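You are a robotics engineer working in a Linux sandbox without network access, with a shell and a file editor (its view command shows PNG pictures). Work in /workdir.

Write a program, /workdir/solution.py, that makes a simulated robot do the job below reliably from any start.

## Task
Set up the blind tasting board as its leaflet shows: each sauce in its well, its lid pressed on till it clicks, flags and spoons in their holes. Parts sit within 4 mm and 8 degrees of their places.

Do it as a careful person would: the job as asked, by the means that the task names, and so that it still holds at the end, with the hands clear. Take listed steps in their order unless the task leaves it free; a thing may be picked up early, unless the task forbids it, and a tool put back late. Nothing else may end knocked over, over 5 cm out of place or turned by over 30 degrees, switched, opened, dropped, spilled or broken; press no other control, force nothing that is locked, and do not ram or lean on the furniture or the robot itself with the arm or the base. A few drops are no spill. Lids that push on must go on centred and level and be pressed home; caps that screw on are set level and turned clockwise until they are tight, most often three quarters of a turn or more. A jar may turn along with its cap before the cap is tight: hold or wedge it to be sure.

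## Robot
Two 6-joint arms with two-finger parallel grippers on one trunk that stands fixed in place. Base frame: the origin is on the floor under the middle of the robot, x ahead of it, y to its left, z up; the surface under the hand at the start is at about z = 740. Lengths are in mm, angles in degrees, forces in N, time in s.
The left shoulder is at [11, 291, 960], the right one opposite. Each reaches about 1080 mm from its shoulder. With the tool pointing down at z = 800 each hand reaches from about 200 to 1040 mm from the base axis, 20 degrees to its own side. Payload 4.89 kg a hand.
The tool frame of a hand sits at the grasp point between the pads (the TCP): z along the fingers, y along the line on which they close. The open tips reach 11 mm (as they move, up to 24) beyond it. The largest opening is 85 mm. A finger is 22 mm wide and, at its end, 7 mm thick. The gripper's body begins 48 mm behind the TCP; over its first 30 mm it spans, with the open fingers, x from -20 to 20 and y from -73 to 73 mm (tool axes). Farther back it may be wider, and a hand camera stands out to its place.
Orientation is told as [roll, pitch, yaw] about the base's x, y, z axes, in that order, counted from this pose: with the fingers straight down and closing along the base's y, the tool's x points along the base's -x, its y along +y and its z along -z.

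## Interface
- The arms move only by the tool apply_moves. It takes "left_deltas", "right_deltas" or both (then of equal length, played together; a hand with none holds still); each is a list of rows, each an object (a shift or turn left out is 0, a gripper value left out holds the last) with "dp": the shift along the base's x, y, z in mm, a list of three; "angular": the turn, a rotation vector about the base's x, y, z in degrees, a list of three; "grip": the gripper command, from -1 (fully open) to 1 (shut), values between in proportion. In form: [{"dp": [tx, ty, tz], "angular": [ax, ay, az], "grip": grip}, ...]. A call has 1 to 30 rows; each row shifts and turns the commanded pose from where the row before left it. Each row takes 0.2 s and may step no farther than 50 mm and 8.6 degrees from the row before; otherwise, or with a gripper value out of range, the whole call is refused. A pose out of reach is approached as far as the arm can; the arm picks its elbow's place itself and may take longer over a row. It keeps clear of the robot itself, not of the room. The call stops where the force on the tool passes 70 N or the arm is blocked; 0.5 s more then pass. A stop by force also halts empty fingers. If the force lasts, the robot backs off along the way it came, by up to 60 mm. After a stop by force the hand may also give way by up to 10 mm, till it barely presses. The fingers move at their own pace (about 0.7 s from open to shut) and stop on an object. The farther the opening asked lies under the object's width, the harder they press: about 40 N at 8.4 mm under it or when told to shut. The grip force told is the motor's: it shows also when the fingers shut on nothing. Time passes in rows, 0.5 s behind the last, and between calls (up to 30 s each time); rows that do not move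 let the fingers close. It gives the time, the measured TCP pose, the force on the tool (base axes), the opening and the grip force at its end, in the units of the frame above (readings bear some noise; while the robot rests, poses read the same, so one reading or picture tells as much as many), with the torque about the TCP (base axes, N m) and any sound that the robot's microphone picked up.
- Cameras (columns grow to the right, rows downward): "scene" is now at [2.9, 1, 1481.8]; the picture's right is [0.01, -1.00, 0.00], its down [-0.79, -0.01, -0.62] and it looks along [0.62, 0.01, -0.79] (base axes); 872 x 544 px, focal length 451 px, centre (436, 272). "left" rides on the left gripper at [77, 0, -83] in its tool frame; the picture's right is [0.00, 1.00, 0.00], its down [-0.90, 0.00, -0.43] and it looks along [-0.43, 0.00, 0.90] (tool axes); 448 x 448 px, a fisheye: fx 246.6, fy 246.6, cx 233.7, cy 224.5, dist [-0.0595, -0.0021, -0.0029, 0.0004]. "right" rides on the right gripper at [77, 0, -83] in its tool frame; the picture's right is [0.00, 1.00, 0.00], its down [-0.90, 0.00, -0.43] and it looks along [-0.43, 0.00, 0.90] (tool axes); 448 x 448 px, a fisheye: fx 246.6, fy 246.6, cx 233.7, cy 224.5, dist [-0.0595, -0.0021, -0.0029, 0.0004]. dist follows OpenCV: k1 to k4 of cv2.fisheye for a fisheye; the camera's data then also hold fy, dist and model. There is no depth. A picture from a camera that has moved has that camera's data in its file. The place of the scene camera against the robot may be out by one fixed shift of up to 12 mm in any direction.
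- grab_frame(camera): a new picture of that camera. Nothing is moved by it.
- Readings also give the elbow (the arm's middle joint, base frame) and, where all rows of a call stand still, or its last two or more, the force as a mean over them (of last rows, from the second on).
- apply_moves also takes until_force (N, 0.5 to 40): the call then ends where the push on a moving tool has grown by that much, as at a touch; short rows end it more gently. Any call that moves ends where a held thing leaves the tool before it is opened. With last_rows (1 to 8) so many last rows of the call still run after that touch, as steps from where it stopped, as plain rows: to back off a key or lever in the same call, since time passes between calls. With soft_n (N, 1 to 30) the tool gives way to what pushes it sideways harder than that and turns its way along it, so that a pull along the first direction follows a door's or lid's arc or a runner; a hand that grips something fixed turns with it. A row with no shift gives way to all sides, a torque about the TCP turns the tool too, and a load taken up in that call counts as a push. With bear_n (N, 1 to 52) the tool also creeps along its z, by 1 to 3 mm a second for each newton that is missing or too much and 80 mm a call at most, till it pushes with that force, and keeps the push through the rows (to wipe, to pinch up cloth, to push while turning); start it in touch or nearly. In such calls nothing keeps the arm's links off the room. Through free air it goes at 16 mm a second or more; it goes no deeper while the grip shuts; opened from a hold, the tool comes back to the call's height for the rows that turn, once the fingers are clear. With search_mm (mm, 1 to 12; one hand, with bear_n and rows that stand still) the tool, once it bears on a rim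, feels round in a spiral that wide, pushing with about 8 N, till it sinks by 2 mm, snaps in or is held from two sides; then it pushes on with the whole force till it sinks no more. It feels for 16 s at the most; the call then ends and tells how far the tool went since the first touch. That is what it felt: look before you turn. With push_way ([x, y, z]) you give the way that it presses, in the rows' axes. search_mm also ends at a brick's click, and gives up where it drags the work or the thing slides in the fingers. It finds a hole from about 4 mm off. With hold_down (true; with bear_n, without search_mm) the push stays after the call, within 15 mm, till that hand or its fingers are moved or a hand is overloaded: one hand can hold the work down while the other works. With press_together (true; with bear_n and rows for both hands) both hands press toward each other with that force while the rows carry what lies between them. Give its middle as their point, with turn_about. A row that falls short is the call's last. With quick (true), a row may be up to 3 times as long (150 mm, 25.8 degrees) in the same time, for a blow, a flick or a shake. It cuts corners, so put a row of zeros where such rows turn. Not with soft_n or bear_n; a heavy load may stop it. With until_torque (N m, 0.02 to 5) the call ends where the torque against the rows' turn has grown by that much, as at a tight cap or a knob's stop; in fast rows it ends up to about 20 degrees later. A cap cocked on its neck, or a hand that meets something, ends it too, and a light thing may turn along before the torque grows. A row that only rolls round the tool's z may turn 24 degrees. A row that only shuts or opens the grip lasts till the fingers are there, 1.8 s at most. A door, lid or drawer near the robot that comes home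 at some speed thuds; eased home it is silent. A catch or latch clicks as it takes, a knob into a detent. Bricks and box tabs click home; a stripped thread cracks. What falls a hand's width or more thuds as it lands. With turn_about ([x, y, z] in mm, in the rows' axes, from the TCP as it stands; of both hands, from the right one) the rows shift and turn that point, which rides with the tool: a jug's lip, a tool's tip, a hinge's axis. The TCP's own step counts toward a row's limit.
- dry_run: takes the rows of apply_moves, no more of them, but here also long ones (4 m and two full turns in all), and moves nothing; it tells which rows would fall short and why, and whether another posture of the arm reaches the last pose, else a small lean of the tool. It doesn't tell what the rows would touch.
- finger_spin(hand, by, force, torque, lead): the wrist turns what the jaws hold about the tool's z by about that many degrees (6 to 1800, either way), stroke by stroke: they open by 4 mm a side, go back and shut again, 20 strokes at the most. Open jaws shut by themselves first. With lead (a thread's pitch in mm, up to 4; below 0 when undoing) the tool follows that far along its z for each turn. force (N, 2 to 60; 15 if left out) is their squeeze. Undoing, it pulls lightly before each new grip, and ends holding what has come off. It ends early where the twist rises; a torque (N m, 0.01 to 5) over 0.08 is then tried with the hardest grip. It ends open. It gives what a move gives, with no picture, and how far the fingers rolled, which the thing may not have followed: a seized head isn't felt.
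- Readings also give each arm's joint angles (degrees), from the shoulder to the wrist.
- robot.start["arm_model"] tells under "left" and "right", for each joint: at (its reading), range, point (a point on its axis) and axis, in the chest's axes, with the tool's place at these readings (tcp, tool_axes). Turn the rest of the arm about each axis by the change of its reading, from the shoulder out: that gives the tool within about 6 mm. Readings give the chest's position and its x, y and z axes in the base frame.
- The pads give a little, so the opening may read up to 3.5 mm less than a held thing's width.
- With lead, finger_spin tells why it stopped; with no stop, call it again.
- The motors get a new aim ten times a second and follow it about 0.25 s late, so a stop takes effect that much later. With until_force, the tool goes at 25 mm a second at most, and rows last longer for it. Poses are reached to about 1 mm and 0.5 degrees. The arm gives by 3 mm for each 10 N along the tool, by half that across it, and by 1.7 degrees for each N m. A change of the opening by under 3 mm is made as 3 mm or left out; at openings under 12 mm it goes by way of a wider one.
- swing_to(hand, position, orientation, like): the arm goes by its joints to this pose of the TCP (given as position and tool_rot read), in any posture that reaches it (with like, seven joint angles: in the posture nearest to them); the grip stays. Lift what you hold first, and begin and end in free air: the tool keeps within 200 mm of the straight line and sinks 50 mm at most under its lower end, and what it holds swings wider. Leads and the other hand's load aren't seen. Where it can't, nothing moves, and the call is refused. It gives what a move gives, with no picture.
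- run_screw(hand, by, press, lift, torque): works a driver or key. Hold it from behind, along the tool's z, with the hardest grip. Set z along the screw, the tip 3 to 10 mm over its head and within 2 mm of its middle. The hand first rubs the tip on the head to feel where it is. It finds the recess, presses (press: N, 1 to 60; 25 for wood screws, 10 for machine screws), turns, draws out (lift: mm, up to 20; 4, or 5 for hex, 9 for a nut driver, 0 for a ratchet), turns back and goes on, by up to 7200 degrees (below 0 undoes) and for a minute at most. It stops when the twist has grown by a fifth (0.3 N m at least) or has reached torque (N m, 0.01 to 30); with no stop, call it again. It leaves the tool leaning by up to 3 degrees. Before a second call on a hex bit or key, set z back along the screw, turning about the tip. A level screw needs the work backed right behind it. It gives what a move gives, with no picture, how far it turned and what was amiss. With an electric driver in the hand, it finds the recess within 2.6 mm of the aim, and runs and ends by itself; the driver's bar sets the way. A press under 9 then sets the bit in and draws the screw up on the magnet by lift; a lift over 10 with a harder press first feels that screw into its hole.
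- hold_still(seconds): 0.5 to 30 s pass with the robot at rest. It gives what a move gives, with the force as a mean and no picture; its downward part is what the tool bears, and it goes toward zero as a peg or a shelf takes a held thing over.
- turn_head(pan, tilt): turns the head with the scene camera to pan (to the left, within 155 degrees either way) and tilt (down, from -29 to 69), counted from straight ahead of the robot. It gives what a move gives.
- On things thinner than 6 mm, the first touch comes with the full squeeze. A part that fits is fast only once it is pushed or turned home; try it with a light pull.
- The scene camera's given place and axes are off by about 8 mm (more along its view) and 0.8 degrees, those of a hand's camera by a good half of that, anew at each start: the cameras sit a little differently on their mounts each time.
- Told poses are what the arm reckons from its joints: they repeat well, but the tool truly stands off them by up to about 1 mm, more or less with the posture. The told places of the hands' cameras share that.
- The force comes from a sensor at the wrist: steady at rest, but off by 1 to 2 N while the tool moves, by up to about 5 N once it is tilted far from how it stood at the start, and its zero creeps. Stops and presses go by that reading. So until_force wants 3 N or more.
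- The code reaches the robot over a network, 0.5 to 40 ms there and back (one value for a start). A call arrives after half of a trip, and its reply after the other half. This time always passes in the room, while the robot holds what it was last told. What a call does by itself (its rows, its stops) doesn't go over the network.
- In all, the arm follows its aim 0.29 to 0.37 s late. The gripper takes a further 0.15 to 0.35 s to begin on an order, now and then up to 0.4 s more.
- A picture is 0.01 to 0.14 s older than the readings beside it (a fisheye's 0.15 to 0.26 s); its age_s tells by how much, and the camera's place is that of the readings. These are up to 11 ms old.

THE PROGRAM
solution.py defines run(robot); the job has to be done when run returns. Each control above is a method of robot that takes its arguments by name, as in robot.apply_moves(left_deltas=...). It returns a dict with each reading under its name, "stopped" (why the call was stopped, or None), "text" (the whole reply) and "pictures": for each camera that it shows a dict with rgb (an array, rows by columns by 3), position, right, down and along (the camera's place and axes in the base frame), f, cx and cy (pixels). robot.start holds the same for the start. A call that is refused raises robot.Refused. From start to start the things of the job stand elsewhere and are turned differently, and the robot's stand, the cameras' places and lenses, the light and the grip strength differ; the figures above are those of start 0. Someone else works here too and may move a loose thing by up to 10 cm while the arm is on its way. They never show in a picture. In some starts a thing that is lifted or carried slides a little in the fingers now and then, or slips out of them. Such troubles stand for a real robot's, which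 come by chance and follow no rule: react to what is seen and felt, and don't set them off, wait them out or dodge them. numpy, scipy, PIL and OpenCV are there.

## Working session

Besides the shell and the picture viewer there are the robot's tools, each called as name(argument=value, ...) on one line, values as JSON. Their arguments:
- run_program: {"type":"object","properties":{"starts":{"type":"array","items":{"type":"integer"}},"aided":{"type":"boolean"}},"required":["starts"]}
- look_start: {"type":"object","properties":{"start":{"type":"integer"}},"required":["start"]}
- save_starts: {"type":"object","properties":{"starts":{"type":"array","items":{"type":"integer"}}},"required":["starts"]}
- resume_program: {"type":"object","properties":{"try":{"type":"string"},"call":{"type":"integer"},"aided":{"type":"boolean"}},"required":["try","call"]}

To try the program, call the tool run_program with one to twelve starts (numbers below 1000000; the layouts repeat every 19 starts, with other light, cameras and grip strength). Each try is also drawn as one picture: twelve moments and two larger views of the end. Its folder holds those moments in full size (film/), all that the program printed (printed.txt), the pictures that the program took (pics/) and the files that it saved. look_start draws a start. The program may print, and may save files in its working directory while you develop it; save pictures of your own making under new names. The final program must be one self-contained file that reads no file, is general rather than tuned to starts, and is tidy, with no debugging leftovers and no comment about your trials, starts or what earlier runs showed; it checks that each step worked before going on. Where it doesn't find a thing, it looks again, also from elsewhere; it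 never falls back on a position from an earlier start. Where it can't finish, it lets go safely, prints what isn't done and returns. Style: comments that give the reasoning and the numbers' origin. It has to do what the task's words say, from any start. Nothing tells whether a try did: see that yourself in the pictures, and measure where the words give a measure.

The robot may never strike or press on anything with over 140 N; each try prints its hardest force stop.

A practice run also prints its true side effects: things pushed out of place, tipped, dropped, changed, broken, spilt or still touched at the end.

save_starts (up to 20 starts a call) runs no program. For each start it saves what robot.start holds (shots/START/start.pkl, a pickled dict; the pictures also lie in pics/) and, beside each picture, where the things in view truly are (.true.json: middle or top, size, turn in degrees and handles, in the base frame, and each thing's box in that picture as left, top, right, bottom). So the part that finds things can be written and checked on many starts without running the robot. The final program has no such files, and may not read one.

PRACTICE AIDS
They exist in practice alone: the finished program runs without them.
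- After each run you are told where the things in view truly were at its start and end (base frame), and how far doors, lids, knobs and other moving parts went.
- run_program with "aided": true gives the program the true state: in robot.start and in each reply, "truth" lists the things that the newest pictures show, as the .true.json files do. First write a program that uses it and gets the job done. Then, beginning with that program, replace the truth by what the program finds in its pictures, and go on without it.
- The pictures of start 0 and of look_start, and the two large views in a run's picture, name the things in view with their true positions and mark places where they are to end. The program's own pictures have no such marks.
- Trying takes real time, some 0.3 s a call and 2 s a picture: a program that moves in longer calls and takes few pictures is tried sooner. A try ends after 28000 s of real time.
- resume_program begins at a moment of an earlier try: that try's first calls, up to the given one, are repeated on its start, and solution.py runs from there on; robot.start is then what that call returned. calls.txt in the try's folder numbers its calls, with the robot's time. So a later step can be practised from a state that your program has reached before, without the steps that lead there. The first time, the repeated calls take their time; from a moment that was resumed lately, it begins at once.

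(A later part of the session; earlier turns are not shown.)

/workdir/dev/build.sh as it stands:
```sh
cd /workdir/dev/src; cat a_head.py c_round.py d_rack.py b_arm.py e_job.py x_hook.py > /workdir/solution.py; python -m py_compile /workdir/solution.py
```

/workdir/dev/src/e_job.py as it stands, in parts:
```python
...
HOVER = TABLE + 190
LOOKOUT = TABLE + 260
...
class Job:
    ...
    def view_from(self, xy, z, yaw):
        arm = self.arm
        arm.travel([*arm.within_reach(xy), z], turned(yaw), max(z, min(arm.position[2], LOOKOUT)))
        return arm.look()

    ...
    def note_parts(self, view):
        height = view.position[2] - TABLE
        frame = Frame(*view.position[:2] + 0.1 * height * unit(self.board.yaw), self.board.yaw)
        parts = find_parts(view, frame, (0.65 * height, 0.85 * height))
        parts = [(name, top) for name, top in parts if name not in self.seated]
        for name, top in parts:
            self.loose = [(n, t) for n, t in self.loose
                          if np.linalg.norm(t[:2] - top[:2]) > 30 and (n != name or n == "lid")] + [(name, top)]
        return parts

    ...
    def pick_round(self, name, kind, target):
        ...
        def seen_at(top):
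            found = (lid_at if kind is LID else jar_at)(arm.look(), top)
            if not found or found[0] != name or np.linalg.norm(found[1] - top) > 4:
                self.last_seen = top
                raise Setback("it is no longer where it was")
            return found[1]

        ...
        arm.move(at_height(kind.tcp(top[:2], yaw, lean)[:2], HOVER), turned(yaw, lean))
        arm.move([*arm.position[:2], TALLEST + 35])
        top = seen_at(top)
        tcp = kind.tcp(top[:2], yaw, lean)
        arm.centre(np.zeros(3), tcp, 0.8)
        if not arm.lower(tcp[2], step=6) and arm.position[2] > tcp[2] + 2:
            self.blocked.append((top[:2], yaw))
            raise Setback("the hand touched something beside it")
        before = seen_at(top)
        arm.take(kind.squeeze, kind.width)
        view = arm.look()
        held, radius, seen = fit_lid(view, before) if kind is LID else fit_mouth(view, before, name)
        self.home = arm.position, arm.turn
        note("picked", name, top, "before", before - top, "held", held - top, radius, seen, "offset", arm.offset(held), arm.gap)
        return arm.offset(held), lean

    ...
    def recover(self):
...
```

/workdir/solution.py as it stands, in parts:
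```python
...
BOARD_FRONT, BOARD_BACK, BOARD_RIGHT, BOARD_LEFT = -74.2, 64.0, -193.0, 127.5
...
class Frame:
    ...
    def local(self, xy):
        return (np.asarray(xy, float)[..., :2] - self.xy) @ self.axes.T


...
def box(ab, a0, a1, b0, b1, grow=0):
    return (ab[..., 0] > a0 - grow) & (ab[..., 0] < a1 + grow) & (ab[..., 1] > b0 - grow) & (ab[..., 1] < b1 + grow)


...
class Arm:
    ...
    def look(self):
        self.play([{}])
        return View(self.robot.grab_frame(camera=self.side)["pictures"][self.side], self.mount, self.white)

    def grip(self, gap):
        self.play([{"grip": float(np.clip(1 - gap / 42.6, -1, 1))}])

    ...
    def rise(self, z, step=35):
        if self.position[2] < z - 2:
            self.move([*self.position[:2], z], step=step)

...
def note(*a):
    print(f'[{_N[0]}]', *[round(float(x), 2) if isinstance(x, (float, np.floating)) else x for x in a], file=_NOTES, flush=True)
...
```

View /workdir/dev/m1.png

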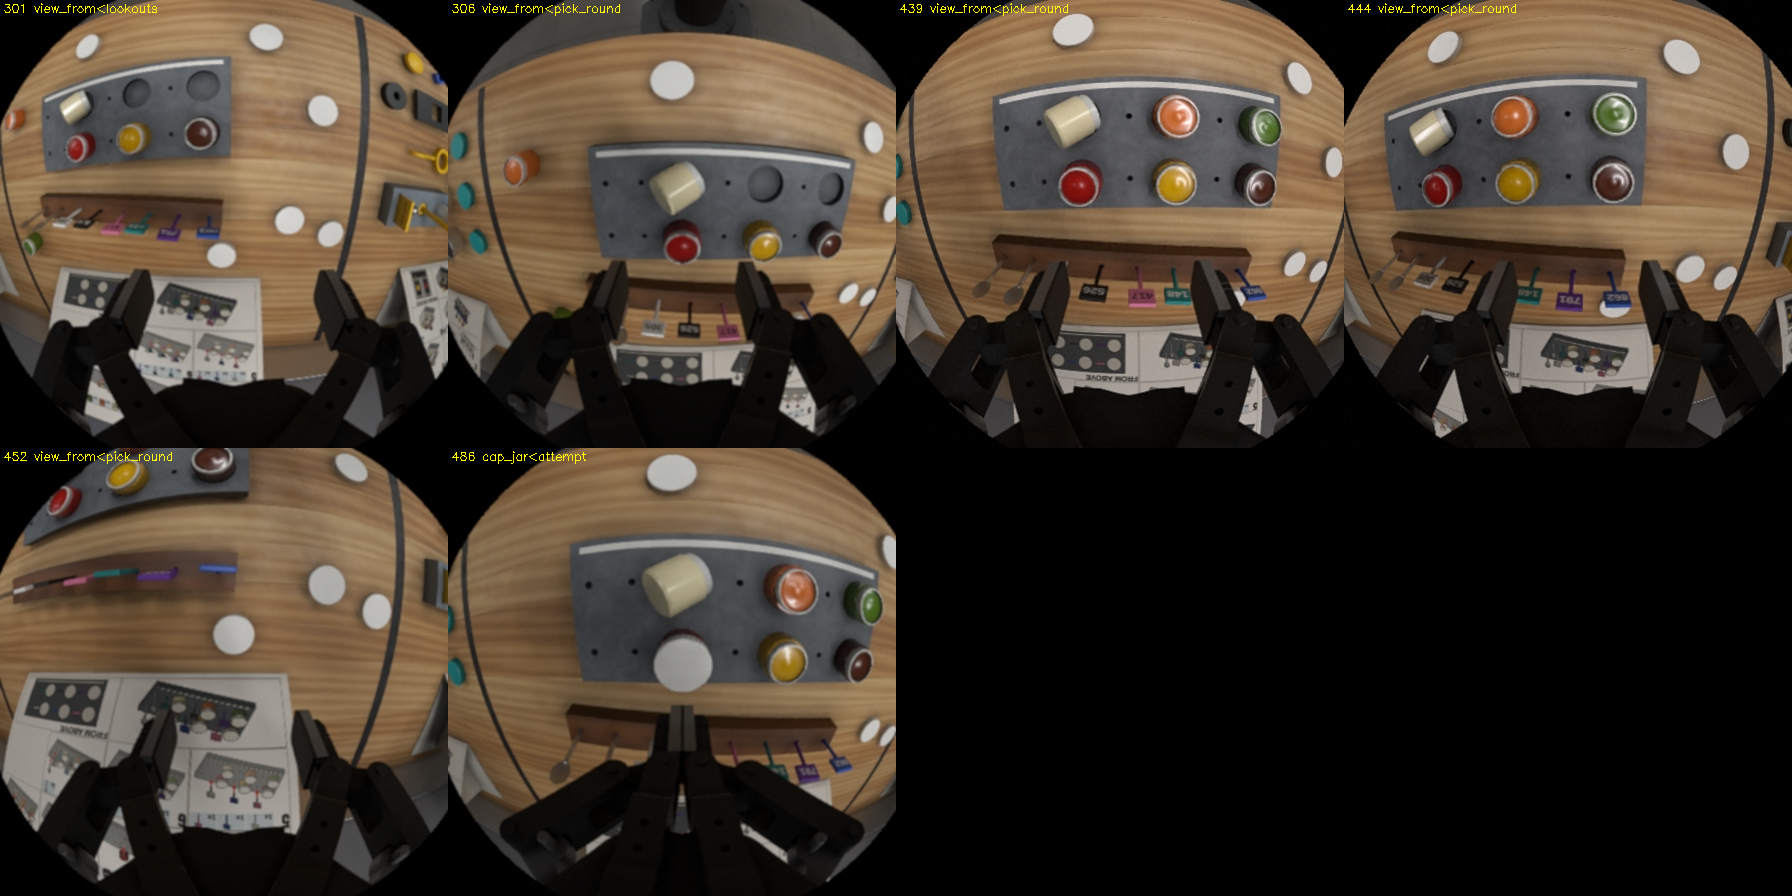

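```bash
cd /workdir/dev; python - <<'E'
import re
p='src/e_job.py'; s=open(p).read()
s=s.replace("""        before = seen_at(top)
        arm.take""","""        before = top
        arm.take""")
s=s.replace("""        parts = [(name, top) for name, top in parts if name not in self.seated]
""","""        parts = [(name, top) for name, top in parts if name not in self.seated
                 and not box(self.board.local(top), BOARD_FRONT, BOARD_BACK, BOARD_RIGHT, BOARD_LEFT)]
""")
open(p,'w').write(s)
E
cat > src/y_stats.py <<'E'

def _attempt(self, step, *args):
    self.last_seen = None
    for _ in range(3):
        try:
            step(*args)
            return None
        except Setback as setback:
            reason = str(setback)
            note("SETBACK", step.__name__, args, reason, self.arm and self.arm.reading["stopped"])
            if 'slipped' in reason:
                p = self.arm.position; note("SLIP at", p, "from", self.home[0], self.arm.reading['text'][:600].replace('\n', ' | '))
                self.arm.look()
                self.arm.rise(HOVER); self.arm.grip(85)
                self.view_from(p, HOVER, 0); self.view_from(p + [-50, 0, 0], 900, 60); self.view_from(p, LOOKOUT, -60)
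                return reason
            if 'its jar' in reason: return reason
            if self.arm:
                self.recover()
    return reason
Job.attempt = _attempt
E
sh build.sh; cat src/y_stats.py >> ../solution.py
```

```text
(no output)
```

run_program(starts=[1,2,3,4,5,6,7,8,9,10,11,12], aided=true)

```text
start 1: the program ran to its end; ended at 906 s after 690 calls; force stops 0; side effects: none; picture: runs/012_start1/film.png
truly, at the start (base frame, mm): barbecue sauce sample middle [427.0, -169.0, 760.0], turned -19.0 degrees; pink flag middle [608.0, 88.0, 786.0], turned -75.0 degrees; mustard sample middle [330.0, -252.0, 760.0], turned 175.0 degrees; blue flag middle [572.0, 215.0, 786.0], turned -75.0 degrees; ketchup sample middle [626.0, -190.0, 760.0], turned 31.0 degrees; white flag middle [630.0, -1.0, 786.0], turned -75.0 degrees; relish sample middle [513.0, -262.0, 760.0], turned -79.0 degrees; purple flag middle [588.0, 170.0, 786.0], turned -75.0 degrees; burger sauce sample middle [296.0, 17.0, 760.0], turned -168.0 degrees; black flag middle [619.0, 42.0, 786.0], turned -75.0 degrees; mayonnaise sample middle [317.0, -110.0, 760.0], turned 102.0 degrees; teal flag middle [596.0, 127.0, 786.0], turned -75.0 degrees; tasting spoon middle [642.0, -41.0, 798.0], turned -75.0 degrees; tasting spoon middle [653.0, -84.0, 798.0], turned -75.0 degrees; sample lid middle [303.0, 158.0, 746.0], turned -119.0 degrees; sample lid middle [397.0, 359.0, 746.0], turned -55.0 degrees
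truly, at the end (base frame, mm): barbecue sauce sample middle [484.0, 180.0, 774.0], turned -69.0 degrees; pink flag middle [482.0, 137.0, 788.0], turned -90.0 degrees; mustard sample middle [484.0, 88.0, 774.0], turned 136.0 degrees; blue flag middle [484.0, 47.0, 788.0], turned -90.0 degrees; ketchup sample middle [483.0, -5.0, 774.0], turned 33.0 degrees; white flag middle [484.0, -49.0, 788.0], turned -90.0 degrees; relish sample middle [421.0, 179.0, 774.0], turned -79.0 degrees; purple flag middle [419.0, 135.0, 788.0], turned -90.0 degrees; burger sauce sample middle [420.0, 87.0, 774.0], turned -118.0 degrees; black flag middle [420.0, 43.0, 788.0], turned -90.0 degrees; mayonnaise sample middle [421.0, -4.0, 774.0], turned 52.0 degrees; teal flag middle [420.0, -49.0, 788.0], turned -90.0 degrees; tasting spoon middle [481.0, -88.0, 800.0], turned -90.0 degrees; tasting spoon middle [417.0, -88.0, 800.0], turned -90.0 degrees; sample lid middle [483.0, -5.0, 793.0], turned -168.0 degrees; sample lid middle [421.0, -4.0, 793.0], turned -36.0 degrees

start 2: the program ran to its end; ended at 924 s after 708 calls; force stops 0; side effects: none; picture: runs/012_start2/film.png
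truly, at the start (base frame, mm): barbecue sauce sample middle [348.0, -47.0, 760.0], turned 40.0 degrees; pink flag middle [640.0, -27.0, 786.0], turned -90.0 degrees; mustard sample middle [397.0, -261.0, 760.0], turned -95.0 degrees; blue flag middle [638.0, 104.0, 786.0], turned -90.0 degrees; ketchup sample middle [618.0, -274.0, 760.0], turned -139.0 degrees; white flag middle [639.0, -119.0, 786.0], turned -90.0 degrees; relish sample middle [719.0, -265.0, 760.0], turned 98.0 degrees; purple flag middle [641.0, 57.0, 786.0], turned -90.0 degrees; burger sauce sample middle [378.0, -134.0, 760.0], turned 58.0 degrees; black flag middle [639.0, -75.0, 786.0], turned -90.0 degrees; mayonnaise sample middle [597.0, -401.0, 760.0], turned 24.0 degrees; teal flag middle [639.0, 13.0, 786.0], turned -90.0 degrees; tasting spoon middle [639.0, -161.0, 798.0], turned -90.0 degrees; tasting spoon middle [639.0, -205.0, 798.0], turned -90.0 degrees; sample lid middle [365.0, 86.0, 746.0], turned -145.0 degrees; sample lid middle [601.0, 188.0, 746.0], turned 106.0 degrees
truly, at the end (base frame, mm): barbecue sauce sample middle [534.0, 80.0, 774.0], turned 89.0 degrees; pink flag middle [533.0, 39.0, 788.0], turned -90.0 degrees; mustard sample middle [533.0, -11.0, 774.0], turned -101.0 degrees; blue flag middle [534.0, -53.0, 788.0], turned -90.0 degrees; ketchup sample middle [535.0, -104.0, 774.0], turned -159.0 degrees; white flag middle [534.0, -149.0, 788.0], turned -90.0 degrees; relish sample middle [471.0, 81.0, 774.0], turned 99.0 degrees; purple flag middle [469.0, 35.0, 788.0], turned -90.0 degrees; burger sauce sample middle [470.0, -12.0, 774.0], turned 28.0 degrees; black flag middle [472.0, -57.0, 788.0], turned -90.0 degrees; mayonnaise sample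 middle [470.0, -105.0, 774.0], turned 3.0 degrees; teal flag middle [470.0, -149.0, 788.0], turned -90.0 degrees; tasting spoon middle [639.0, -161.0, 798.0], turned -90.0 degrees; tasting spoon middle [639.0, -205.0, 798.0], turned -90.0 degrees; sample lid middle [533.0, -11.0, 793.0], turned 167.0 degrees; sample lid middle [534.0, 80.0, 793.0], turned 105.0 degrees
Not done: the back spoon: the rack is no longer where it was
Not done: the front spoon: the rack is no longer where it was

start 3: the program ran to its end; ended at 897 s after 672 calls; force stops 0; side effects: none; picture: runs/012_start3/film.png
truly, at the start (base frame, mm): barbecue sauce sample middle [665.0, -284.0, 760.0], turned 115.0 degrees; pink flag middle [540.0, -16.0, 786.0], turned -87.0 degrees; mustard sample middle [478.0, -270.0, 760.0], turned 163.0 degrees; blue flag middle [532.0, 116.0, 786.0], turned -88.0 degrees; ketchup sample middle [275.0, -125.0, 760.0], turned 4.0 degrees; white flag middle [543.0, -107.0, 786.0], turned -87.0 degrees; relish sample middle [395.0, -232.0, 760.0], turned 9.0 degrees; purple flag middle [537.0, 69.0, 786.0], turned -88.0 degrees; burger sauce sample middle [246.0, -254.0, 760.0], turned 105.0 degrees; black flag middle [540.0, -64.0, 786.0], turned -87.0 degrees; mayonnaise sample middle [315.0, -267.0, 760.0], turned -170.0 degrees; teal flag middle [536.0, 24.0, 786.0], turned -87.0 degrees; tasting spoon middle [545.0, -150.0, 798.0], turned -87.0 degrees; tasting spoon middle [547.0, -194.0, 798.0], turned -87.0 degrees; sample lid middle [305.0, 348.0, 746.0], turned -176.0 degrees; sample lid middle [641.0, 261.0, 746.0], turned 113.0 degrees
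truly, at the end (base frame, mm): barbecue sauce sample middle [434.0, 130.0, 774.0], turned 96.0 degrees; pink flag middle [434.0, 89.0, 788.0], turned -91.0 degrees; mustard sample middle [435.0, 38.0, 774.0], turned 165.0 degrees; blue flag middle [433.0, -3.0, 788.0], turned -90.0 degrees; ketchup sample middle [434.0, -54.0, 774.0], turned -36.0 degrees; white flag middle [434.0, -99.0, 788.0], turned -90.0 degrees; relish sample middle [369.0, 130.0, 774.0], turned 9.0 degrees; purple flag middle [368.0, 89.0, 788.0], turned -90.0 degrees; burger sauce sample middle [370.0, 38.0, 774.0], turned 135.0 degrees; black flag middle [370.0, -6.0, 788.0], turned -90.0 degrees; mayonnaise sample middle [371.0, -55.0, 774.0], turned -121.0 degrees; teal flag middle [371.0, -98.0, 788.0], turned -90.0 degrees; tasting spoon middle [371.0, -136.0, 800.0], turned -90.0 degrees; tasting spoon middle [431.0, -136.0, 800.0], turned -90.0 degrees; sample lid middle [369.0, 130.0, 793.0], turned 173.0 degrees; sample lid middle [371.0, -55.0, 793.0], turned 113.0 degrees

start 4: the program ran to its end; ended at 906 s after 665 calls; force stops 0; side effects: none; picture: runs/012_start4/film.png
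truly, at the start (base frame, mm): barbecue sauce sample middle [649.0, -111.0, 760.0], turned 71.0 degrees; pink flag middle [625.0, 163.0, 786.0], turned -91.0 degrees; mustard sample middle [386.0, -159.0, 760.0], turned 74.0 degrees; blue flag middle [625.0, 295.0, 786.0], turned -91.0 degrees; ketchup sample middle [373.0, -27.0, 760.0], turned -167.0 degrees; white flag middle [622.0, 72.0, 786.0], turned -91.0 degrees; relish sample middle [452.0, -275.0, 760.0], turned 65.0 degrees; purple flag middle [628.0, 248.0, 786.0], turned -91.0 degrees; burger sauce sample middle [374.0, -306.0, 760.0], turned -179.0 degrees; black flag middle [623.0, 116.0, 786.0], turned -91.0 degrees; mayonnaise sample middle [587.0, -292.0, 760.0], turned -28.0 degrees; teal flag middle [624.0, 204.0, 786.0], turned -91.0 degrees; tasting spoon middle [622.0, 29.0, 798.0], turned -91.0 degrees; tasting spoon middle [621.0, -15.0, 798.0], turned -91.0 degrees; sample lid middle [360.0, 93.0, 746.0], turned 44.0 degrees; sample lid middle [609.0, 376.0, 746.0], turned 149.0 degrees
truly, at the end (base frame, mm): barbecue sauce sample middle [534.0, 180.0, 774.0], turned 61.0 degrees; pink flag middle [534.0, 139.0, 788.0], turned -90.0 degrees; mustard sample middle [533.0, 88.0, 774.0], turned 47.0 degrees; blue flag middle [533.0, 47.0, 788.0], turned -90.0 degrees; ketchup sample middle [534.0, -4.0, 774.0], turned -127.0 degrees; white flag middle [535.0, -47.0, 788.0], turned -90.0 degrees; relish sample middle [469.0, 180.0, 774.0], turned 65.0 degrees; purple flag middle [469.0, 136.0, 788.0], turned -90.0 degrees; burger sauce sample middle [470.0, 88.0, 774.0], turned 121.0 degrees; black flag middle [469.0, 43.0, 788.0], turned -90.0 degrees; mayonnaise sample middle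 [470.0, -4.0, 774.0], turned -49.0 degrees; teal flag middle [471.0, -48.0, 788.0], turned -90.0 degrees; tasting spoon middle [472.0, -86.0, 800.0], turned -90.0 degrees; tasting spoon middle [535.0, -87.0, 800.0], turned -90.0 degrees; sample lid middle [534.0, -4.0, 793.0], turned 103.0 degrees; sample lid middle [469.0, 180.0, 793.0], turned 168.0 degrees

start 5: the program ran to its end; ended at 931 s after 723 calls; force stops 0; side effects: none; picture: runs/012_start5/film.png
truly, at the start (base frame, mm): barbecue sauce sample middle [530.0, -180.0, 760.0], turned -13.0 degrees; pink flag middle [548.0, 65.0, 786.0], turned -77.0 degrees; mustard sample middle [324.0, -312.0, 760.0], turned -79.0 degrees; blue flag middle [515.0, 193.0, 786.0], turned -77.0 degrees; ketchup sample middle [576.0, -370.0, 760.0], turned -7.0 degrees; white flag middle [567.0, -24.0, 786.0], turned -77.0 degrees; relish sample middle [647.0, -270.0, 760.0], turned 14.0 degrees; purple flag middle [529.0, 148.0, 786.0], turned -77.0 degrees; burger sauce sample middle [275.0, -141.0, 760.0], turned -53.0 degrees; black flag middle [557.0, 19.0, 786.0], turned -77.0 degrees; mayonnaise sample middle [561.0, -288.0, 760.0], turned -105.0 degrees; teal flag middle [537.0, 104.0, 786.0], turned -77.0 degrees; tasting spoon middle [577.0, -65.0, 798.0], turned -77.0 degrees; tasting spoon middle [587.0, -108.0, 798.0], turned -77.0 degrees; sample lid middle [600.0, 266.0, 746.0], turned -20.0 degrees; sample lid middle [256.0, 70.0, 746.0], turned 38.0 degrees
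truly, at the end (base frame, mm): barbecue sauce sample middle [433.0, 130.0, 774.0], turned -62.0 degrees; pink flag middle [436.0, 85.0, 788.0], turned -90.0 degrees; mustard sample middle [433.0, 38.0, 774.0], turned -79.0 degrees; blue flag middle [516.0, 203.0, 797.0], turned -89.0 degrees; ketchup sample middle [434.0, -54.0, 774.0], turned 13.0 degrees; white flag middle [434.0, -99.0, 788.0], turned -90.0 degrees; relish sample middle [370.0, 131.0, 774.0], turned 14.0 degrees; purple flag middle [369.0, 85.0, 788.0], turned -90.0 degrees; burger sauce sample middle [370.0, 37.0, 774.0], turned -103.0 degrees; black flag middle [369.0, -7.0, 788.0], turned -90.0 degrees; mayonnaise sample middle [370.0, -55.0, 774.0], turned -103.0 degrees; teal flag middle [368.0, -99.0, 788.0], turned -90.0 degrees; tasting spoon middle [437.0, -137.0, 800.0], turned -90.0 degrees; tasting spoon middle [373.0, -136.0, 800.0], turned -90.0 degrees; sample lid middle [370.0, -55.0, 793.0], turned -21.0 degrees; sample lid middle [434.0, -54.0, 793.0], turned -12.0 degrees
Not done: the blue flag: it slipped out of the fingers

start 6: the program ran to its end; ended at 821 s after 658 calls; force stops 0; side effects: none; picture: runs/012_start6/film.png
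truly, at the start (base frame, mm): barbecue sauce sample middle [668.0, 58.0, 760.0], turned 88.0 degrees; pink flag middle [587.0, 197.0, 786.0], turned -92.0 degrees; mustard sample middle [652.0, -45.0, 760.0], turned -37.0 degrees; blue flag middle [589.0, 329.0, 786.0], turned -92.0 degrees; ketchup sample middle [321.0, -5.0, 760.0], turned 63.0 degrees; white flag middle [582.0, 106.0, 786.0], turned -92.0 degrees; relish sample middle [433.0, -192.0, 760.0], turned 35.0 degrees; purple flag middle [591.0, 281.0, 786.0], turned -92.0 degrees; burger sauce sample middle [468.0, -89.0, 760.0], turned -94.0 degrees; black flag middle [584.0, 149.0, 786.0], turned -92.0 degrees; mayonnaise sample middle [650.0, -138.0, 760.0], turned 17.0 degrees; teal flag middle [587.0, 237.0, 786.0], turned -92.0 degrees; tasting spoon middle [581.0, 63.0, 798.0], turned -92.0 degrees; tasting spoon middle [580.0, 19.0, 798.0], turned -92.0 degrees; sample lid middle [661.0, 435.0, 746.0], turned 104.0 degrees; sample lid middle [299.0, 191.0, 746.0], turned 8.0 degrees
truly, at the end (base frame, mm): barbecue sauce sample middle [484.0, 281.0, 774.0], turned 78.0 degrees; pink flag middle [484.0, 239.0, 788.0], turned -90.0 degrees; mustard sample middle [484.0, 188.0, 774.0], turned -56.0 degrees; blue flag middle [484.0, 147.0, 788.0], turned -90.0 degrees; ketchup sample middle [484.0, 96.0, 774.0], turned 12.0 degrees; white flag middle [483.0, 52.0, 788.0], turned -90.0 degrees; relish sample middle [421.0, 280.0, 774.0], turned 6.0 degrees; purple flag middle [420.0, 236.0, 788.0], turned -90.0 degrees; burger sauce sample middle [421.0, 188.0, 774.0], turned -94.0 degrees; black flag middle [419.0, 146.0, 788.0], turned -90.0 degrees; mayonnaise sample middle [421.0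, 96.0, 774.0], turned 17.0 degrees; teal flag middle [420.0, 52.0, 788.0], turned -90.0 degrees; tasting spoon middle [419.0, 11.0, 800.0], turned -90.0 degrees; tasting spoon middle [484.0, 13.0, 800.0], turned -90.0 degrees; sample lid middle [421.0, 280.0, 793.0], turned 105.0 degrees; sample lid middle [484.0, 188.0, 793.0], turned 58.0 degrees

start 7: the program ran to its end; ended at 862 s after 648 calls; force stops 0; side effects: none; picture: runs/012_start7/film.png
truly, at the start (base frame, mm): barbecue sauce sample middle [308.0, -263.0, 760.0], turned -95.0 degrees; pink flag middle [640.0, 136.0, 786.0], turned -94.0 degrees; mustard sample middle [407.0, -219.0, 760.0], turned -153.0 degrees; blue flag middle [645.0, 267.0, 786.0], turned -94.0 degrees; ketchup sample middle [635.0, -127.0, 760.0], turned -164.0 degrees; white flag middle [632.0, 44.0, 786.0], turned -94.0 degrees; relish sample middle [316.0, 5.0, 760.0], turned -146.0 degrees; purple flag middle [646.0, 220.0, 786.0], turned -94.0 degrees; burger sauce sample middle [586.0, -258.0, 760.0], turned -65.0 degrees; black flag middle [635.0, 88.0, 786.0], turned -94.0 degrees; mayonnaise sample middle [456.0, -112.0, 760.0], turned 118.0 degrees; teal flag middle [640.0, 176.0, 786.0], turned -94.0 degrees; tasting spoon middle [630.0, 2.0, 798.0], turned -94.0 degrees; tasting spoon middle [628.0, -42.0, 798.0], turned -94.0 degrees; sample lid middle [379.0, 431.0, 746.0], turned -12.0 degrees; sample lid middle [516.0, 382.0, 746.0], turned 102.0 degrees
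truly, at the end (base frame, mm): barbecue sauce sample middle [484.0, 231.0, 774.0], turned -172.0 degrees; pink flag middle [484.0, 189.0, 788.0], turned -90.0 degrees; mustard sample middle [484.0, 137.0, 774.0], turned -153.0 degrees; blue flag middle [484.0, 96.0, 788.0], turned -90.0 degrees; ketchup sample middle [484.0, 46.0, 774.0], turned -134.0 degrees; white flag middle [484.0, 2.0, 788.0], turned -90.0 degrees; relish sample middle [419.0, 230.0, 774.0], turned 164.0 degrees; purple flag middle [420.0, 185.0, 788.0], turned -90.0 degrees; burger sauce sample middle [420.0, 138.0, 774.0], turned -64.0 degrees; black flag middle [420.0, 93.0, 788.0], turned -90.0 degrees; mayonnaise sample middle [420.0, 46.0, 774.0], turned 68.0 degrees; teal flag middle [420.0, 1.0, 788.0], turned -90.0 degrees; tasting spoon middle [482.0, -36.0, 800.0], turned -89.0 degrees; tasting spoon middle [417.0, -39.0, 800.0], turned -90.0 degrees; sample lid middle [420.0, 46.0, 793.0], turned -12.0 degrees; sample lid middle [484.0, 231.0, 793.0], turned 102.0 degrees

start 8: the program ran to its end; ended at 886 s after 676 calls; force stops 0; side effects: none; picture: runs/012_start8/film.png
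truly, at the start (base frame, mm): barbecue sauce sample middle [523.0, -155.0, 760.0], turned -39.0 degrees; pink flag middle [636.0, 93.0, 786.0], turned -99.0 degrees; mustard sample middle [434.0, -169.0, 760.0], turned 21.0 degrees; blue flag middle [655.0, 224.0, 786.0], turned -99.0 degrees; ketchup sample middle [337.0, -212.0, 760.0], turned -7.0 degrees; white flag middle [620.0, 3.0, 786.0], turned -99.0 degrees; relish sample middle [652.0, -204.0, 760.0], turned -97.0 degrees; purple flag middle [651.0, 176.0, 786.0], turned -99.0 degrees; burger sauce sample middle [412.0, -259.0, 760.0], turned 144.0 degrees; black flag middle [627.0, 46.0, 786.0], turned -99.0 degrees; mayonnaise sample middle [520.0, -242.0, 760.0], turned -172.0 degrees; teal flag middle [641.0, 133.0, 786.0], turned -99.0 degrees; tasting spoon middle [614.0, -39.0, 798.0], turned -99.0 degrees; tasting spoon middle [607.0, -82.0, 798.0], turned -99.0 degrees; sample lid middle [302.0, 136.0, 746.0], turned -172.0 degrees; sample lid middle [521.0, 407.0, 746.0], turned -73.0 degrees
truly, at the end (base frame, mm): barbecue sauce sample middle [484.0, 179.0, 774.0], turned -18.0 degrees; pink flag middle [485.0, 137.0, 788.0], turned -90.0 degrees; mustard sample middle [484.0, 88.0, 774.0], turned -18.0 degrees; blue flag middle [483.0, 47.0, 788.0], turned -90.0 degrees; ketchup sample middle [483.0, -4.0, 774.0], turned -5.0 degrees; white flag middle [483.0, -49.0, 788.0], turned -90.0 degrees; relish sample middle [421.0, 180.0, 774.0], turned -99.0 degrees; purple flag middle [420.0, 136.0, 788.0], turned -90.0 degrees; burger sauce sample middle [420.0, 88.0, 774.0], turned 145.0 degrees; black flag middle [420.0, 44.0, 788.0], turned -90.0 degrees; mayonnaise sample middle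 [421.0, -4.0, 774.0], turned -152.0 degrees; teal flag middle [421.0, -49.0, 788.0], turned -90.0 degrees; tasting spoon middle [482.0, -87.0, 800.0], turned -88.0 degrees; tasting spoon middle [607.0, -82.0, 798.0], turned -99.0 degrees; sample lid middle [483.0, -4.0, 793.0], turned 128.0 degrees; sample lid middle [421.0, 180.0, 793.0], turned -93.0 degrees
Not done: the front spoon: the rack is no longer where it was

start 9: the program ran to its end; ended at 852 s after 645 calls; force stops 0; side effects: none; picture: runs/012_start9/film.png
truly, at the start (base frame, mm): barbecue sauce sample middle [435.0, -60.0, 760.0], turned 40.0 degrees; pink flag middle [593.0, 163.0, 786.0], turned -92.0 degrees; mustard sample middle [668.0, 85.0, 760.0], turned -104.0 degrees; blue flag middle [595.0, 294.0, 786.0], turned -92.0 degrees; ketchup sample middle [514.0, -85.0, 760.0], turned 5.0 degrees; white flag middle [589.0, 71.0, 786.0], turned -92.0 degrees; relish sample middle [594.0, -118.0, 760.0], turned 55.0 degrees; purple flag middle [597.0, 247.0, 786.0], turned -92.0 degrees; burger sauce sample middle [307.0, -16.0, 760.0], turned -123.0 degrees; black flag middle [590.0, 115.0, 786.0], turned -92.0 degrees; mayonnaise sample middle [480.0, -182.0, 760.0], turned -168.0 degrees; teal flag middle [593.0, 203.0, 786.0], turned -92.0 degrees; tasting spoon middle [588.0, 29.0, 798.0], turned -92.0 degrees; tasting spoon middle [587.0, -15.0, 798.0], turned -92.0 degrees; sample lid middle [309.0, 106.0, 746.0], turned 137.0 degrees; sample lid middle [352.0, 379.0, 746.0], turned 148.0 degrees
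truly, at the end (base frame, mm): barbecue sauce sample middle [485.0, 280.0, 774.0], turned -20.0 degrees; pink flag middle [485.0, 235.0, 788.0], turned -90.0 degrees; mustard sample middle [485.0, 188.0, 774.0], turned -146.0 degrees; blue flag middle [484.0, 147.0, 788.0], turned -90.0 degrees; ketchup sample middle [484.0, 95.0, 774.0], turned 5.0 degrees; white flag middle [483.0, 51.0, 788.0], turned -90.0 degrees; relish sample middle [420.0, 280.0, 774.0], turned 54.0 degrees; purple flag middle [420.0, 236.0, 788.0], turned -91.0 degrees; burger sauce sample middle [421.0, 188.0, 774.0], turned -173.0 degrees; black flag middle [420.0, 143.0, 788.0], turned -90.0 degrees; mayonnaise sample middle [421.0, 96.0, 774.0], turned -169.0 degrees; teal flag middle [420.0, 51.0, 788.0], turned -90.0 degrees; tasting spoon middle [418.0, 12.0, 800.0], turned -90.0 degrees; tasting spoon middle [484.0, 15.0, 800.0], turned -90.0 degrees; sample lid middle [484.0, 95.0, 793.0], turned 80.0 degrees; sample lid middle [421.0, 96.0, 793.0], turned 128.0 degrees
Not done: the lid of the mustard jar: it slipped out of the fingers

start 10: the program ran to its end; ended at 1010 s after 718 calls; force stops 0; side effects: none; picture: runs/012_start10/film.png
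truly, at the start (base frame, mm): barbecue sauce sample middle [505.0, -78.0, 760.0], turned 82.0 degrees; pink flag middle [783.0, -17.0, 786.0], turned -94.0 degrees; mustard sample middle [578.0, -257.0, 760.0], turned -108.0 degrees; blue flag middle [789.0, 115.0, 786.0], turned -94.0 degrees; ketchup sample middle [538.0, -330.0, 760.0], turned 75.0 degrees; white flag middle [776.0, -108.0, 786.0], turned -94.0 degrees; relish sample middle [492.0, -209.0, 760.0], turned 158.0 degrees; purple flag middle [790.0, 67.0, 786.0], turned -94.0 degrees; burger sauce sample middle [655.0, -275.0, 760.0], turned -27.0 degrees; black flag middle [778.0, -65.0, 786.0], turned -94.0 degrees; mayonnaise sample middle [747.0, -326.0, 760.0], turned -85.0 degrees; teal flag middle [784.0, 23.0, 786.0], turned -94.0 degrees; tasting spoon middle [773.0, -151.0, 798.0], turned -94.0 degrees; tasting spoon middle [771.0, -194.0, 798.0], turned -94.0 degrees; sample lid middle [574.0, 239.0, 746.0], turned -123.0 degrees; sample lid middle [508.0, 29.0, 746.0], turned 107.0 degrees
truly, at the end (base frame, mm): barbecue sauce sample middle [685.0, 130.0, 774.0], turned 36.0 degrees; pink flag middle [685.0, 89.0, 788.0], turned -90.0 degrees; mustard sample middle [685.0, 38.0, 774.0], turned -108.0 degrees; blue flag middle [684.0, -5.0, 788.0], turned -90.0 degrees; ketchup sample middle [684.0, -53.0, 774.0], turned 96.0 degrees; white flag middle [685.0, -98.0, 788.0], turned -90.0 degrees; relish sample middle [620.0, 130.0, 774.0], turned 98.0 degrees; purple flag middle [620.0, 86.0, 788.0], turned -90.0 degrees; burger sauce sample middle [620.0, 37.0, 774.0], turned -28.0 degrees; black flag middle [620.0, -7.0, 788.0], turned -90.0 degrees; mayonnaise sample middle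 [621.0, -54.0, 774.0], turned -84.0 degrees; teal flag middle [620.0, -99.0, 788.0], turned -90.0 degrees; tasting spoon middle [617.0, -138.0, 800.0], turned -90.0 degrees; tasting spoon middle [684.0, -134.0, 800.0], turned -90.0 degrees; sample lid middle [621.0, -54.0, 793.0], turned -102.0 degrees; sample lid middle [684.0, -53.0, 793.0], turned 67.0 degrees

start 11: the program ran to its end; ended at 870 s after 661 calls; force stops 0; side effects: none; picture: runs/012_start11/film.png
truly, at the start (base frame, mm): barbecue sauce sample middle [562.0, -257.0, 760.0], turned 84.0 degrees; pink flag middle [525.0, 91.0, 786.0], turned -91.0 degrees; mustard sample middle [526.0, -173.0, 760.0], turned 45.0 degrees; blue flag middle [524.0, 223.0, 786.0], turned -91.0 degrees; ketchup sample middle [276.0, 86.0, 760.0], turned -149.0 degrees; white flag middle [521.0, 0.0, 786.0], turned -91.0 degrees; relish sample middle [335.0, -188.0, 760.0], turned 12.0 degrees; purple flag middle [527.0, 176.0, 786.0], turned -91.0 degrees; burger sauce sample middle [246.0, -216.0, 760.0], turned -119.0 degrees; black flag middle [522.0, 44.0, 786.0], turned -91.0 degrees; mayonnaise sample middle [260.0, 8.0, 760.0], turned 145.0 degrees; teal flag middle [523.0, 132.0, 786.0], turned -91.0 degrees; tasting spoon middle [521.0, -42.0, 798.0], turned -91.0 degrees; tasting spoon middle [521.0, -86.0, 798.0], turned -91.0 degrees; sample lid middle [268.0, 180.0, 746.0], turned -38.0 degrees; sample lid middle [273.0, 301.0, 746.0], turned -47.0 degrees
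truly, at the end (base frame, mm): barbecue sauce sample middle [434.0, 180.0, 774.0], turned 83.0 degrees; pink flag middle [434.0, 139.0, 788.0], turned -90.0 degrees; mustard sample middle [434.0, 87.0, 774.0], turned -15.0 degrees; blue flag middle [433.0, 47.0, 788.0], turned -90.0 degrees; ketchup sample middle [435.0, -4.0, 774.0], turned 169.0 degrees; white flag middle [434.0, -48.0, 788.0], turned -90.0 degrees; relish sample middle [369.0, 181.0, 774.0], turned 11.0 degrees; purple flag middle [370.0, 135.0, 788.0], turned -90.0 degrees; burger sauce sample middle [370.0, 87.0, 774.0], turned -140.0 degrees; black flag middle [369.0, 43.0, 788.0], turned -90.0 degrees; mayonnaise sample middle [370.0, -4.0, 774.0], turned 97.0 degrees; teal flag middle [370.0, -49.0, 788.0], turned -90.0 degrees; tasting spoon middle [368.0, -86.0, 800.0], turned -90.0 degrees; tasting spoon middle [431.0, -89.0, 800.0], turned -90.0 degrees; sample lid middle [435.0, -4.0, 793.0], turned 12.0 degrees; sample lid middle [370.0, -4.0, 793.0], turned -26.0 degrees
Not done: the relish jar: it slipped out of the fingers
Not done: the lid of the relish jar: its jar is not in its well

start 12: the program ran to its end; ended at 908 s after 680 calls; force stops 0; side effects: none; picture: runs/012_start12/film.png
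truly, at the start (base frame, mm): barbecue sauce sample middle [429.0, -130.0, 760.0], turned -40.0 degrees; pink flag middle [595.0, 98.0, 786.0], turned -94.0 degrees; mustard sample middle [440.0, -232.0, 760.0], turned 95.0 degrees; blue flag middle [602.0, 230.0, 786.0], turned -94.0 degrees; ketchup sample middle [299.0, -76.0, 760.0], turned -100.0 degrees; white flag middle [587.0, 7.0, 786.0], turned -94.0 degrees; relish sample middle [504.0, -133.0, 760.0], turned 104.0 degrees; purple flag middle [602.0, 182.0, 786.0], turned -94.0 degrees; burger sauce sample middle [303.0, 97.0, 760.0], turned 170.0 degrees; black flag middle [590.0, 50.0, 786.0], turned -94.0 degrees; mayonnaise sample middle [366.0, -215.0, 760.0], turned 35.0 degrees; teal flag middle [596.0, 138.0, 786.0], turned -94.0 degrees; tasting spoon middle [584.0, -36.0, 798.0], turned -94.0 degrees; tasting spoon middle [581.0, -79.0, 798.0], turned -94.0 degrees; sample lid middle [620.0, 387.0, 746.0], turned -46.0 degrees; sample lid middle [490.0, 344.0, 746.0], turned -58.0 degrees
truly, at the end (base frame, mm): barbecue sauce sample middle [484.0, 231.0, 774.0], turned -40.0 degrees; pink flag middle [485.0, 189.0, 788.0], turned -90.0 degrees; mustard sample middle [484.0, 138.0, 774.0], turned 76.0 degrees; blue flag middle [483.0, 97.0, 788.0], turned -91.0 degrees; ketchup sample middle [485.0, 46.0, 774.0], turned -160.0 degrees; white flag middle [484.0, 1.0, 788.0], turned -90.0 degrees; relish sample middle [421.0, 230.0, 774.0], turned 103.0 degrees; purple flag middle [419.0, 185.0, 788.0], turned -90.0 degrees; burger sauce sample middle [420.0, 138.0, 774.0], turned -141.0 degrees; black flag middle [420.0, 93.0, 788.0], turned -90.0 degrees; mayonnaise sample middle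 [420.0, 45.0, 774.0], turned 35.0 degrees; teal flag middle [420.0, 1.0, 788.0], turned -90.0 degrees; tasting spoon middle [417.0, -34.0, 800.0], turned -90.0 degrees; tasting spoon middle [483.0, -35.0, 800.0], turned -90.0 degrees; sample lid middle [420.0, 138.0, 793.0], turned -45.0 degrees; sample lid middle [484.0, 138.0, 793.0], turned -57.0 degrees
```

```bash
cd /workdir; for d in runs/012_start*; do echo "== $d"; grep -E "SETBACK|SLIP|HEARD|searched|found anew" $d/notes.txt | cut -c1-330; done
```

```text
== runs/012_start1
[54] SETBACK seat_jar ('ketchup',) the fingers did not close on it None
[224] searched [  1.4  -1.2 -10.3] stopped in row 3 (right hand): it sank and bears again, or is held from two sides; the commanded pose is now the measured one [-0.7, -0.1, 0.1]
[564] searched [-1.  -3.8 -7.1] None [-1.9, 5.1, 11.5]
== runs/012_start10
[43] SETBACK seat_jar ('ketchup',) the fingers did not close on it None
[136] searched [-0.1 -0.9 -9.4] None [-1.4, 3.4, 7.6]
[169] searched [  0.   -0.9 -10. ] stopped in row 3 (right hand): it sank and bears again, or is held from two sides; the commanded pose is now the measured one [-0.8, -0.2, 1.2]
[542] searched [  0.3  -3.1 -19.2] None [-0.2, 0.9, 8.8]
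[573] searched [  0.    0.  -19.2] stopped in row 3 (right hand): it sank and bears again, or is held from two sides; the commanded pose is now the measured one [-0.5, -0.5, 1.3]
[683] searched [  1.3   5.6 -20.5] None [-4.6, -2.0, 10.4]
[713] searched [  0.   -1.  -19.3] stopped in row 3 (right hand): it sank and bears again, or is held from two sides; the commanded pose is now the measured one [-0.3, -0.3, 1.8]
== runs/012_start11
[82] SETBACK seat_jar ('mustard',) the fingers did not close on it None
[178] searched [-1.1  0.  -9.8] stopped in row 3 (right hand): it sank and bears again, or is held from two sides; the commanded pose is now the measured one [0.7, 0.3, 0.0]
[230] SETBACK seat_jar ('relish',) it slipped out of the fingers stopped in row 11 (right hand): the held thing left the tool; the commanded pose is now the measured one
[230] SLIP at [369.2 179.3 853.9] from [ 335.  -189.4  778.1] clock: 301.0 | left_position: [330.5, 619.8, 1029.7] | left_tool_rot: [0.4, 0.0, 0.0] | left_force: [-0.2, 0.1, -0.5] | left_torque: [-0.05, -0.04, 0.02] | left_finger_gap: 54.2 | left_gripper_force: 0.0 | left_joint angles: [-59.8, -24.7, 0.0, 125.7, 101.4, 90.2, -59
[427] SETBACK cap_jar ('relish',) its jar is not in its well None
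[585] searched [  0.    0.2 -19. ] stopped in row 3 (left hand): it sank and bears again, or is held from two sides; the commanded pose is now the measured one [-0.4, -0.5, 0.0]
[615] searched [ -5.3  -3.9 -19.3] None [12.3, 1.5, 6.1]
[629] SETBACK stand_stick ('front spoon', (-32, -175), 102) the rack is no longer where it was None
[655] searched [ -2.5   1.1 -19.7] None [2.3, -4.5, 6.6]
== runs/012_start12
[158] searched [-1.  -2.3 -9.4] stopped in row 3 (right hand): it sank and bears again, or is held from two sides; the commanded pose is now the measured one [0.0, 0.7, 0.2]
[519] searched [  0.4  -0.5 -19.4] None [-1.2, 3.8, 8.0]
[549] searched [  0.6   0.8 -19.1] stopped in row 3 (left hand): it sank and bears again, or is held from two sides; the commanded pose is now the measured one [0.1, -0.6, 0.8]
[652] searched [  0.2   5.  -19.3] None [-1.3, -4.0, 8.0]
== runs/012_start2
[79] searched [  0.4   0.6 -10.8] None [2.5, 0.0, 8.0]
[93] SETBACK seat_jar ('barbecue',) it is no longer where it was None
[109] SETBACK seat_jar ('barbecue',) it is no longer where it was None
[169] searched [ -0.4  -0.5 -10.3] stopped in row 3 (right hand): it sank and bears again, or is held from two sides; the commanded pose is now the measured one [-0.1, -0.5, 2.5]
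[649] SETBACK stand_stick ('back spoon', (32, -175), 102) the rack is no longer where it was None
[660] SETBACK stand_stick ('back spoon', (32, -175), 102) the rack is no longer where it was None
[671] SETBACK stand_stick ('back spoon', (32, -175), 102) the rack is no longer where it was None
[682] SETBACK stand_stick ('front spoon', (-32, -175), 102) the rack is no longer where it was None
[693] SETBACK stand_stick ('front spoon', (-32, -175), 102) the rack is no longer where it was None
[704] SETBACK stand_stick ('front spoon', (-32, -175), 102) the rack is no longer where it was None
== runs/012_start3
[117] SETBACK seat_jar ('mayonnaise',) the fingers did not close on it None
[145] searched [ -0.5  -0.1 -10.2] stopped in row 3 (right hand): it sank and bears again, or is held from two sides; the commanded pose is now the measured one [0.1, -0.4, 0.7]
[617] searched [-1.3  4.2 -8.3] stopped in row 3 (left hand): it sank and bears again, or is held from two sides; the commanded pose is now the measured one [-0.3, -0.5, -0.1]
== runs/012_start4
[102] searched [-0.4 -0.9 -9.4] None [9.9, 0.1, 3.3]
[164] searched [ -0.8  -0.4 -10.4] stopped in row 3 (right hand): it sank and bears again, or is held from two sides; the commanded pose is now the measured one [0.1, -0.4, 2.1]
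[482] searched [  3.2   1.2 -19.4] None [-7.9, 12.1, 9.2]
[617] SETBACK stand_stick ('back spoon', (32, -175), 102) the rack is no longer where it was None
== runs/012_start5
[105] SETBACK seat_jar ('barbecue',) the fingers did not close on it None
[514] SETBACK stand_stick ('blue', (32, -43), 85) it slipped out of the fingers stopped in row 3 (left hand): the held thing left the tool; the commanded pose is now the measured one
[514] SLIP at [517.6 190.8 950.8] from [517.7 190.8 829.3] clock: 643.0 | left_position: [517.6, 190.8, 950.8] | left_tool_rot: [0.1, 0.1, -77.4] | left_force: [0.2, -0.3, -0.6] | left_torque: [0.04, 0.03, 0.01] | left_finger_gap: 0.0 | left_gripper_force: 31.6 | left_joint angles: [11.5, 6.9, 0.0, 112.0, 118.9, 90.2, -65.9] | l
[550] searched [  0.9   0.2 -17.5] stopped in row 3 (left hand): it sank and bears again, or is held from two sides; the commanded pose is now the measured one [-0.7, -0.7, 0.4]
[551] SETBACK stand_stick ('pink', (32, 49), 85) it does not go into its hole stopped in row 3 (left hand): the force on the tool changed by as much as was asked; the commanded pose now lies on the row's line, as far along as the tool got
[581] searched [  0.4  -0.1 -15.1] stopped in row 3 (left hand): it sank and bears again, or is held from two sides; the commanded pose is now the measured one [0.4, -1.3, 0.1]
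[610] searched [ -2.8   2.9 -18.5] stopped in row 3 (left hand): it sank and bears again, or is held from two sides; the commanded pose is now the measured one [1.5, -1.5, -1.1]
[706] board found anew [401.11  37.86] 0.13
== runs/012_start6
[163] searched [ -0.6  -1.  -10.6] stopped in row 3 (right hand): it sank and bears again, or is held from two sides; the commanded pose is now the measured one [-0.1, -0.2, 1.0]
[577] searched [ -2.7   5.  -19.4] None [6.3, -13.7, 7.6]
== runs/012_start7
[125] searched [  1.4   0.1 -10.2] None [-2.6, -5.0, 10.7]
[158] searched [ 0.3  0.  -9.8] stopped in row 3 (right hand): it sank and bears again, or is held from two sides; the commanded pose is now the measured one [-0.4, -0.6, -0.1]
[219] searched [ -0.2  -1.1 -10.3] stopped in row 3 (right hand): it sank and bears again, or is held from two sides; the commanded pose is now the measured one [0.1, 0.0, 1.0]
[571] searched [ -0.2   1.  -19.1] stopped in row 3 (left hand): it sank and bears again, or is held from two sides; the commanded pose is now the measured one [-0.2, 0.2, 1.4]
[620] searched [ -5.2   2.4 -20.9] None [5.0, -3.3, 9.9]
== runs/012_start8
[53] searched [ 0.5 -0.8 -9.7] stopped in row 3 (right hand): it sank and bears again, or is held from two sides; the commanded pose is now the measured one [0.0, 0.2, 0.2]
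[136] searched [ -0.1   0.3 -10.3] stopped in row 3 (right hand): it sank and bears again, or is held from two sides; the commanded pose is now the measured one [0.0, 0.2, 0.8]
[341] SETBACK cap_jar ('mayonnaise',) the fingers did not close on it None
[533] searched [  1.5  -2.2 -19.4] None [-4.4, 7.2, 9.3]
[636] searched [ -4.6   2.1 -20. ] None [5.8, -2.9, 6.7]
[650] SETBACK stand_stick ('front spoon', (-32, -175), 102) the rack is no longer where it was None
[661] SETBACK stand_stick ('front spoon', (-32, -175), 102) the rack is no longer where it was None
[672] SETBACK stand_stick ('front spoon', (-32, -175), 102) the rack is no longer where it was None
== runs/012_start9
[153] searched [ -0.4  -0.7 -10.6] stopped in row 3 (right hand): it sank and bears again, or is held from two sides; the commanded pose is now the measured one [-0.1, 0.9, 1.6]
[271] HEARD thud
[271] SETBACK cap_jar ('mustard',) it slipped out of the fingers stopped in row 4 (left hand): the held thing left the tool; the commanded pose is now the measured one
[271] SLIP at [673.2 163.5 897. ] from [673.5 163.6 766.5] clock: 355.9 | left_position: [673.2, 163.5, 897.0] | left_tool_rot: [-0.3, 14.9, 9.9] | left_force: [0.9, -0.5, -1.2] | left_torque: [0.08, 0.17, -0.04] | left_finger_gap: 38.4 | left_gripper_force: 0.1 | left_joint angles: [9.2, 35.4, 0.0, 77.3, 98.7, 84.9, 18.5] | lef
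[487] searched [ -0.7  -2.2 -19.3] stopped in row 3 (left hand): it sank and bears again, or is held from two sides; the commanded pose is now the measured one [-0.4, -0.1, 0.9]
[511] searched [  2.4  -6.9 -19.4] stopped in row 3 (left hand): it sank and bears again, or is held from two sides; the commanded pose is now the measured one [-0.3, -0.4, 0.6]
[558] searched [  0.3   0.4 -18.9] stopped in row 3 (left hand): it sank and bears again, or is held from two sides; the commanded pose is now the measured one [-0.4, 0.2, 0.3]
[595] SETBACK stand_stick ('back spoon', (32, -175), 102) the rack is no longer where it was None
```

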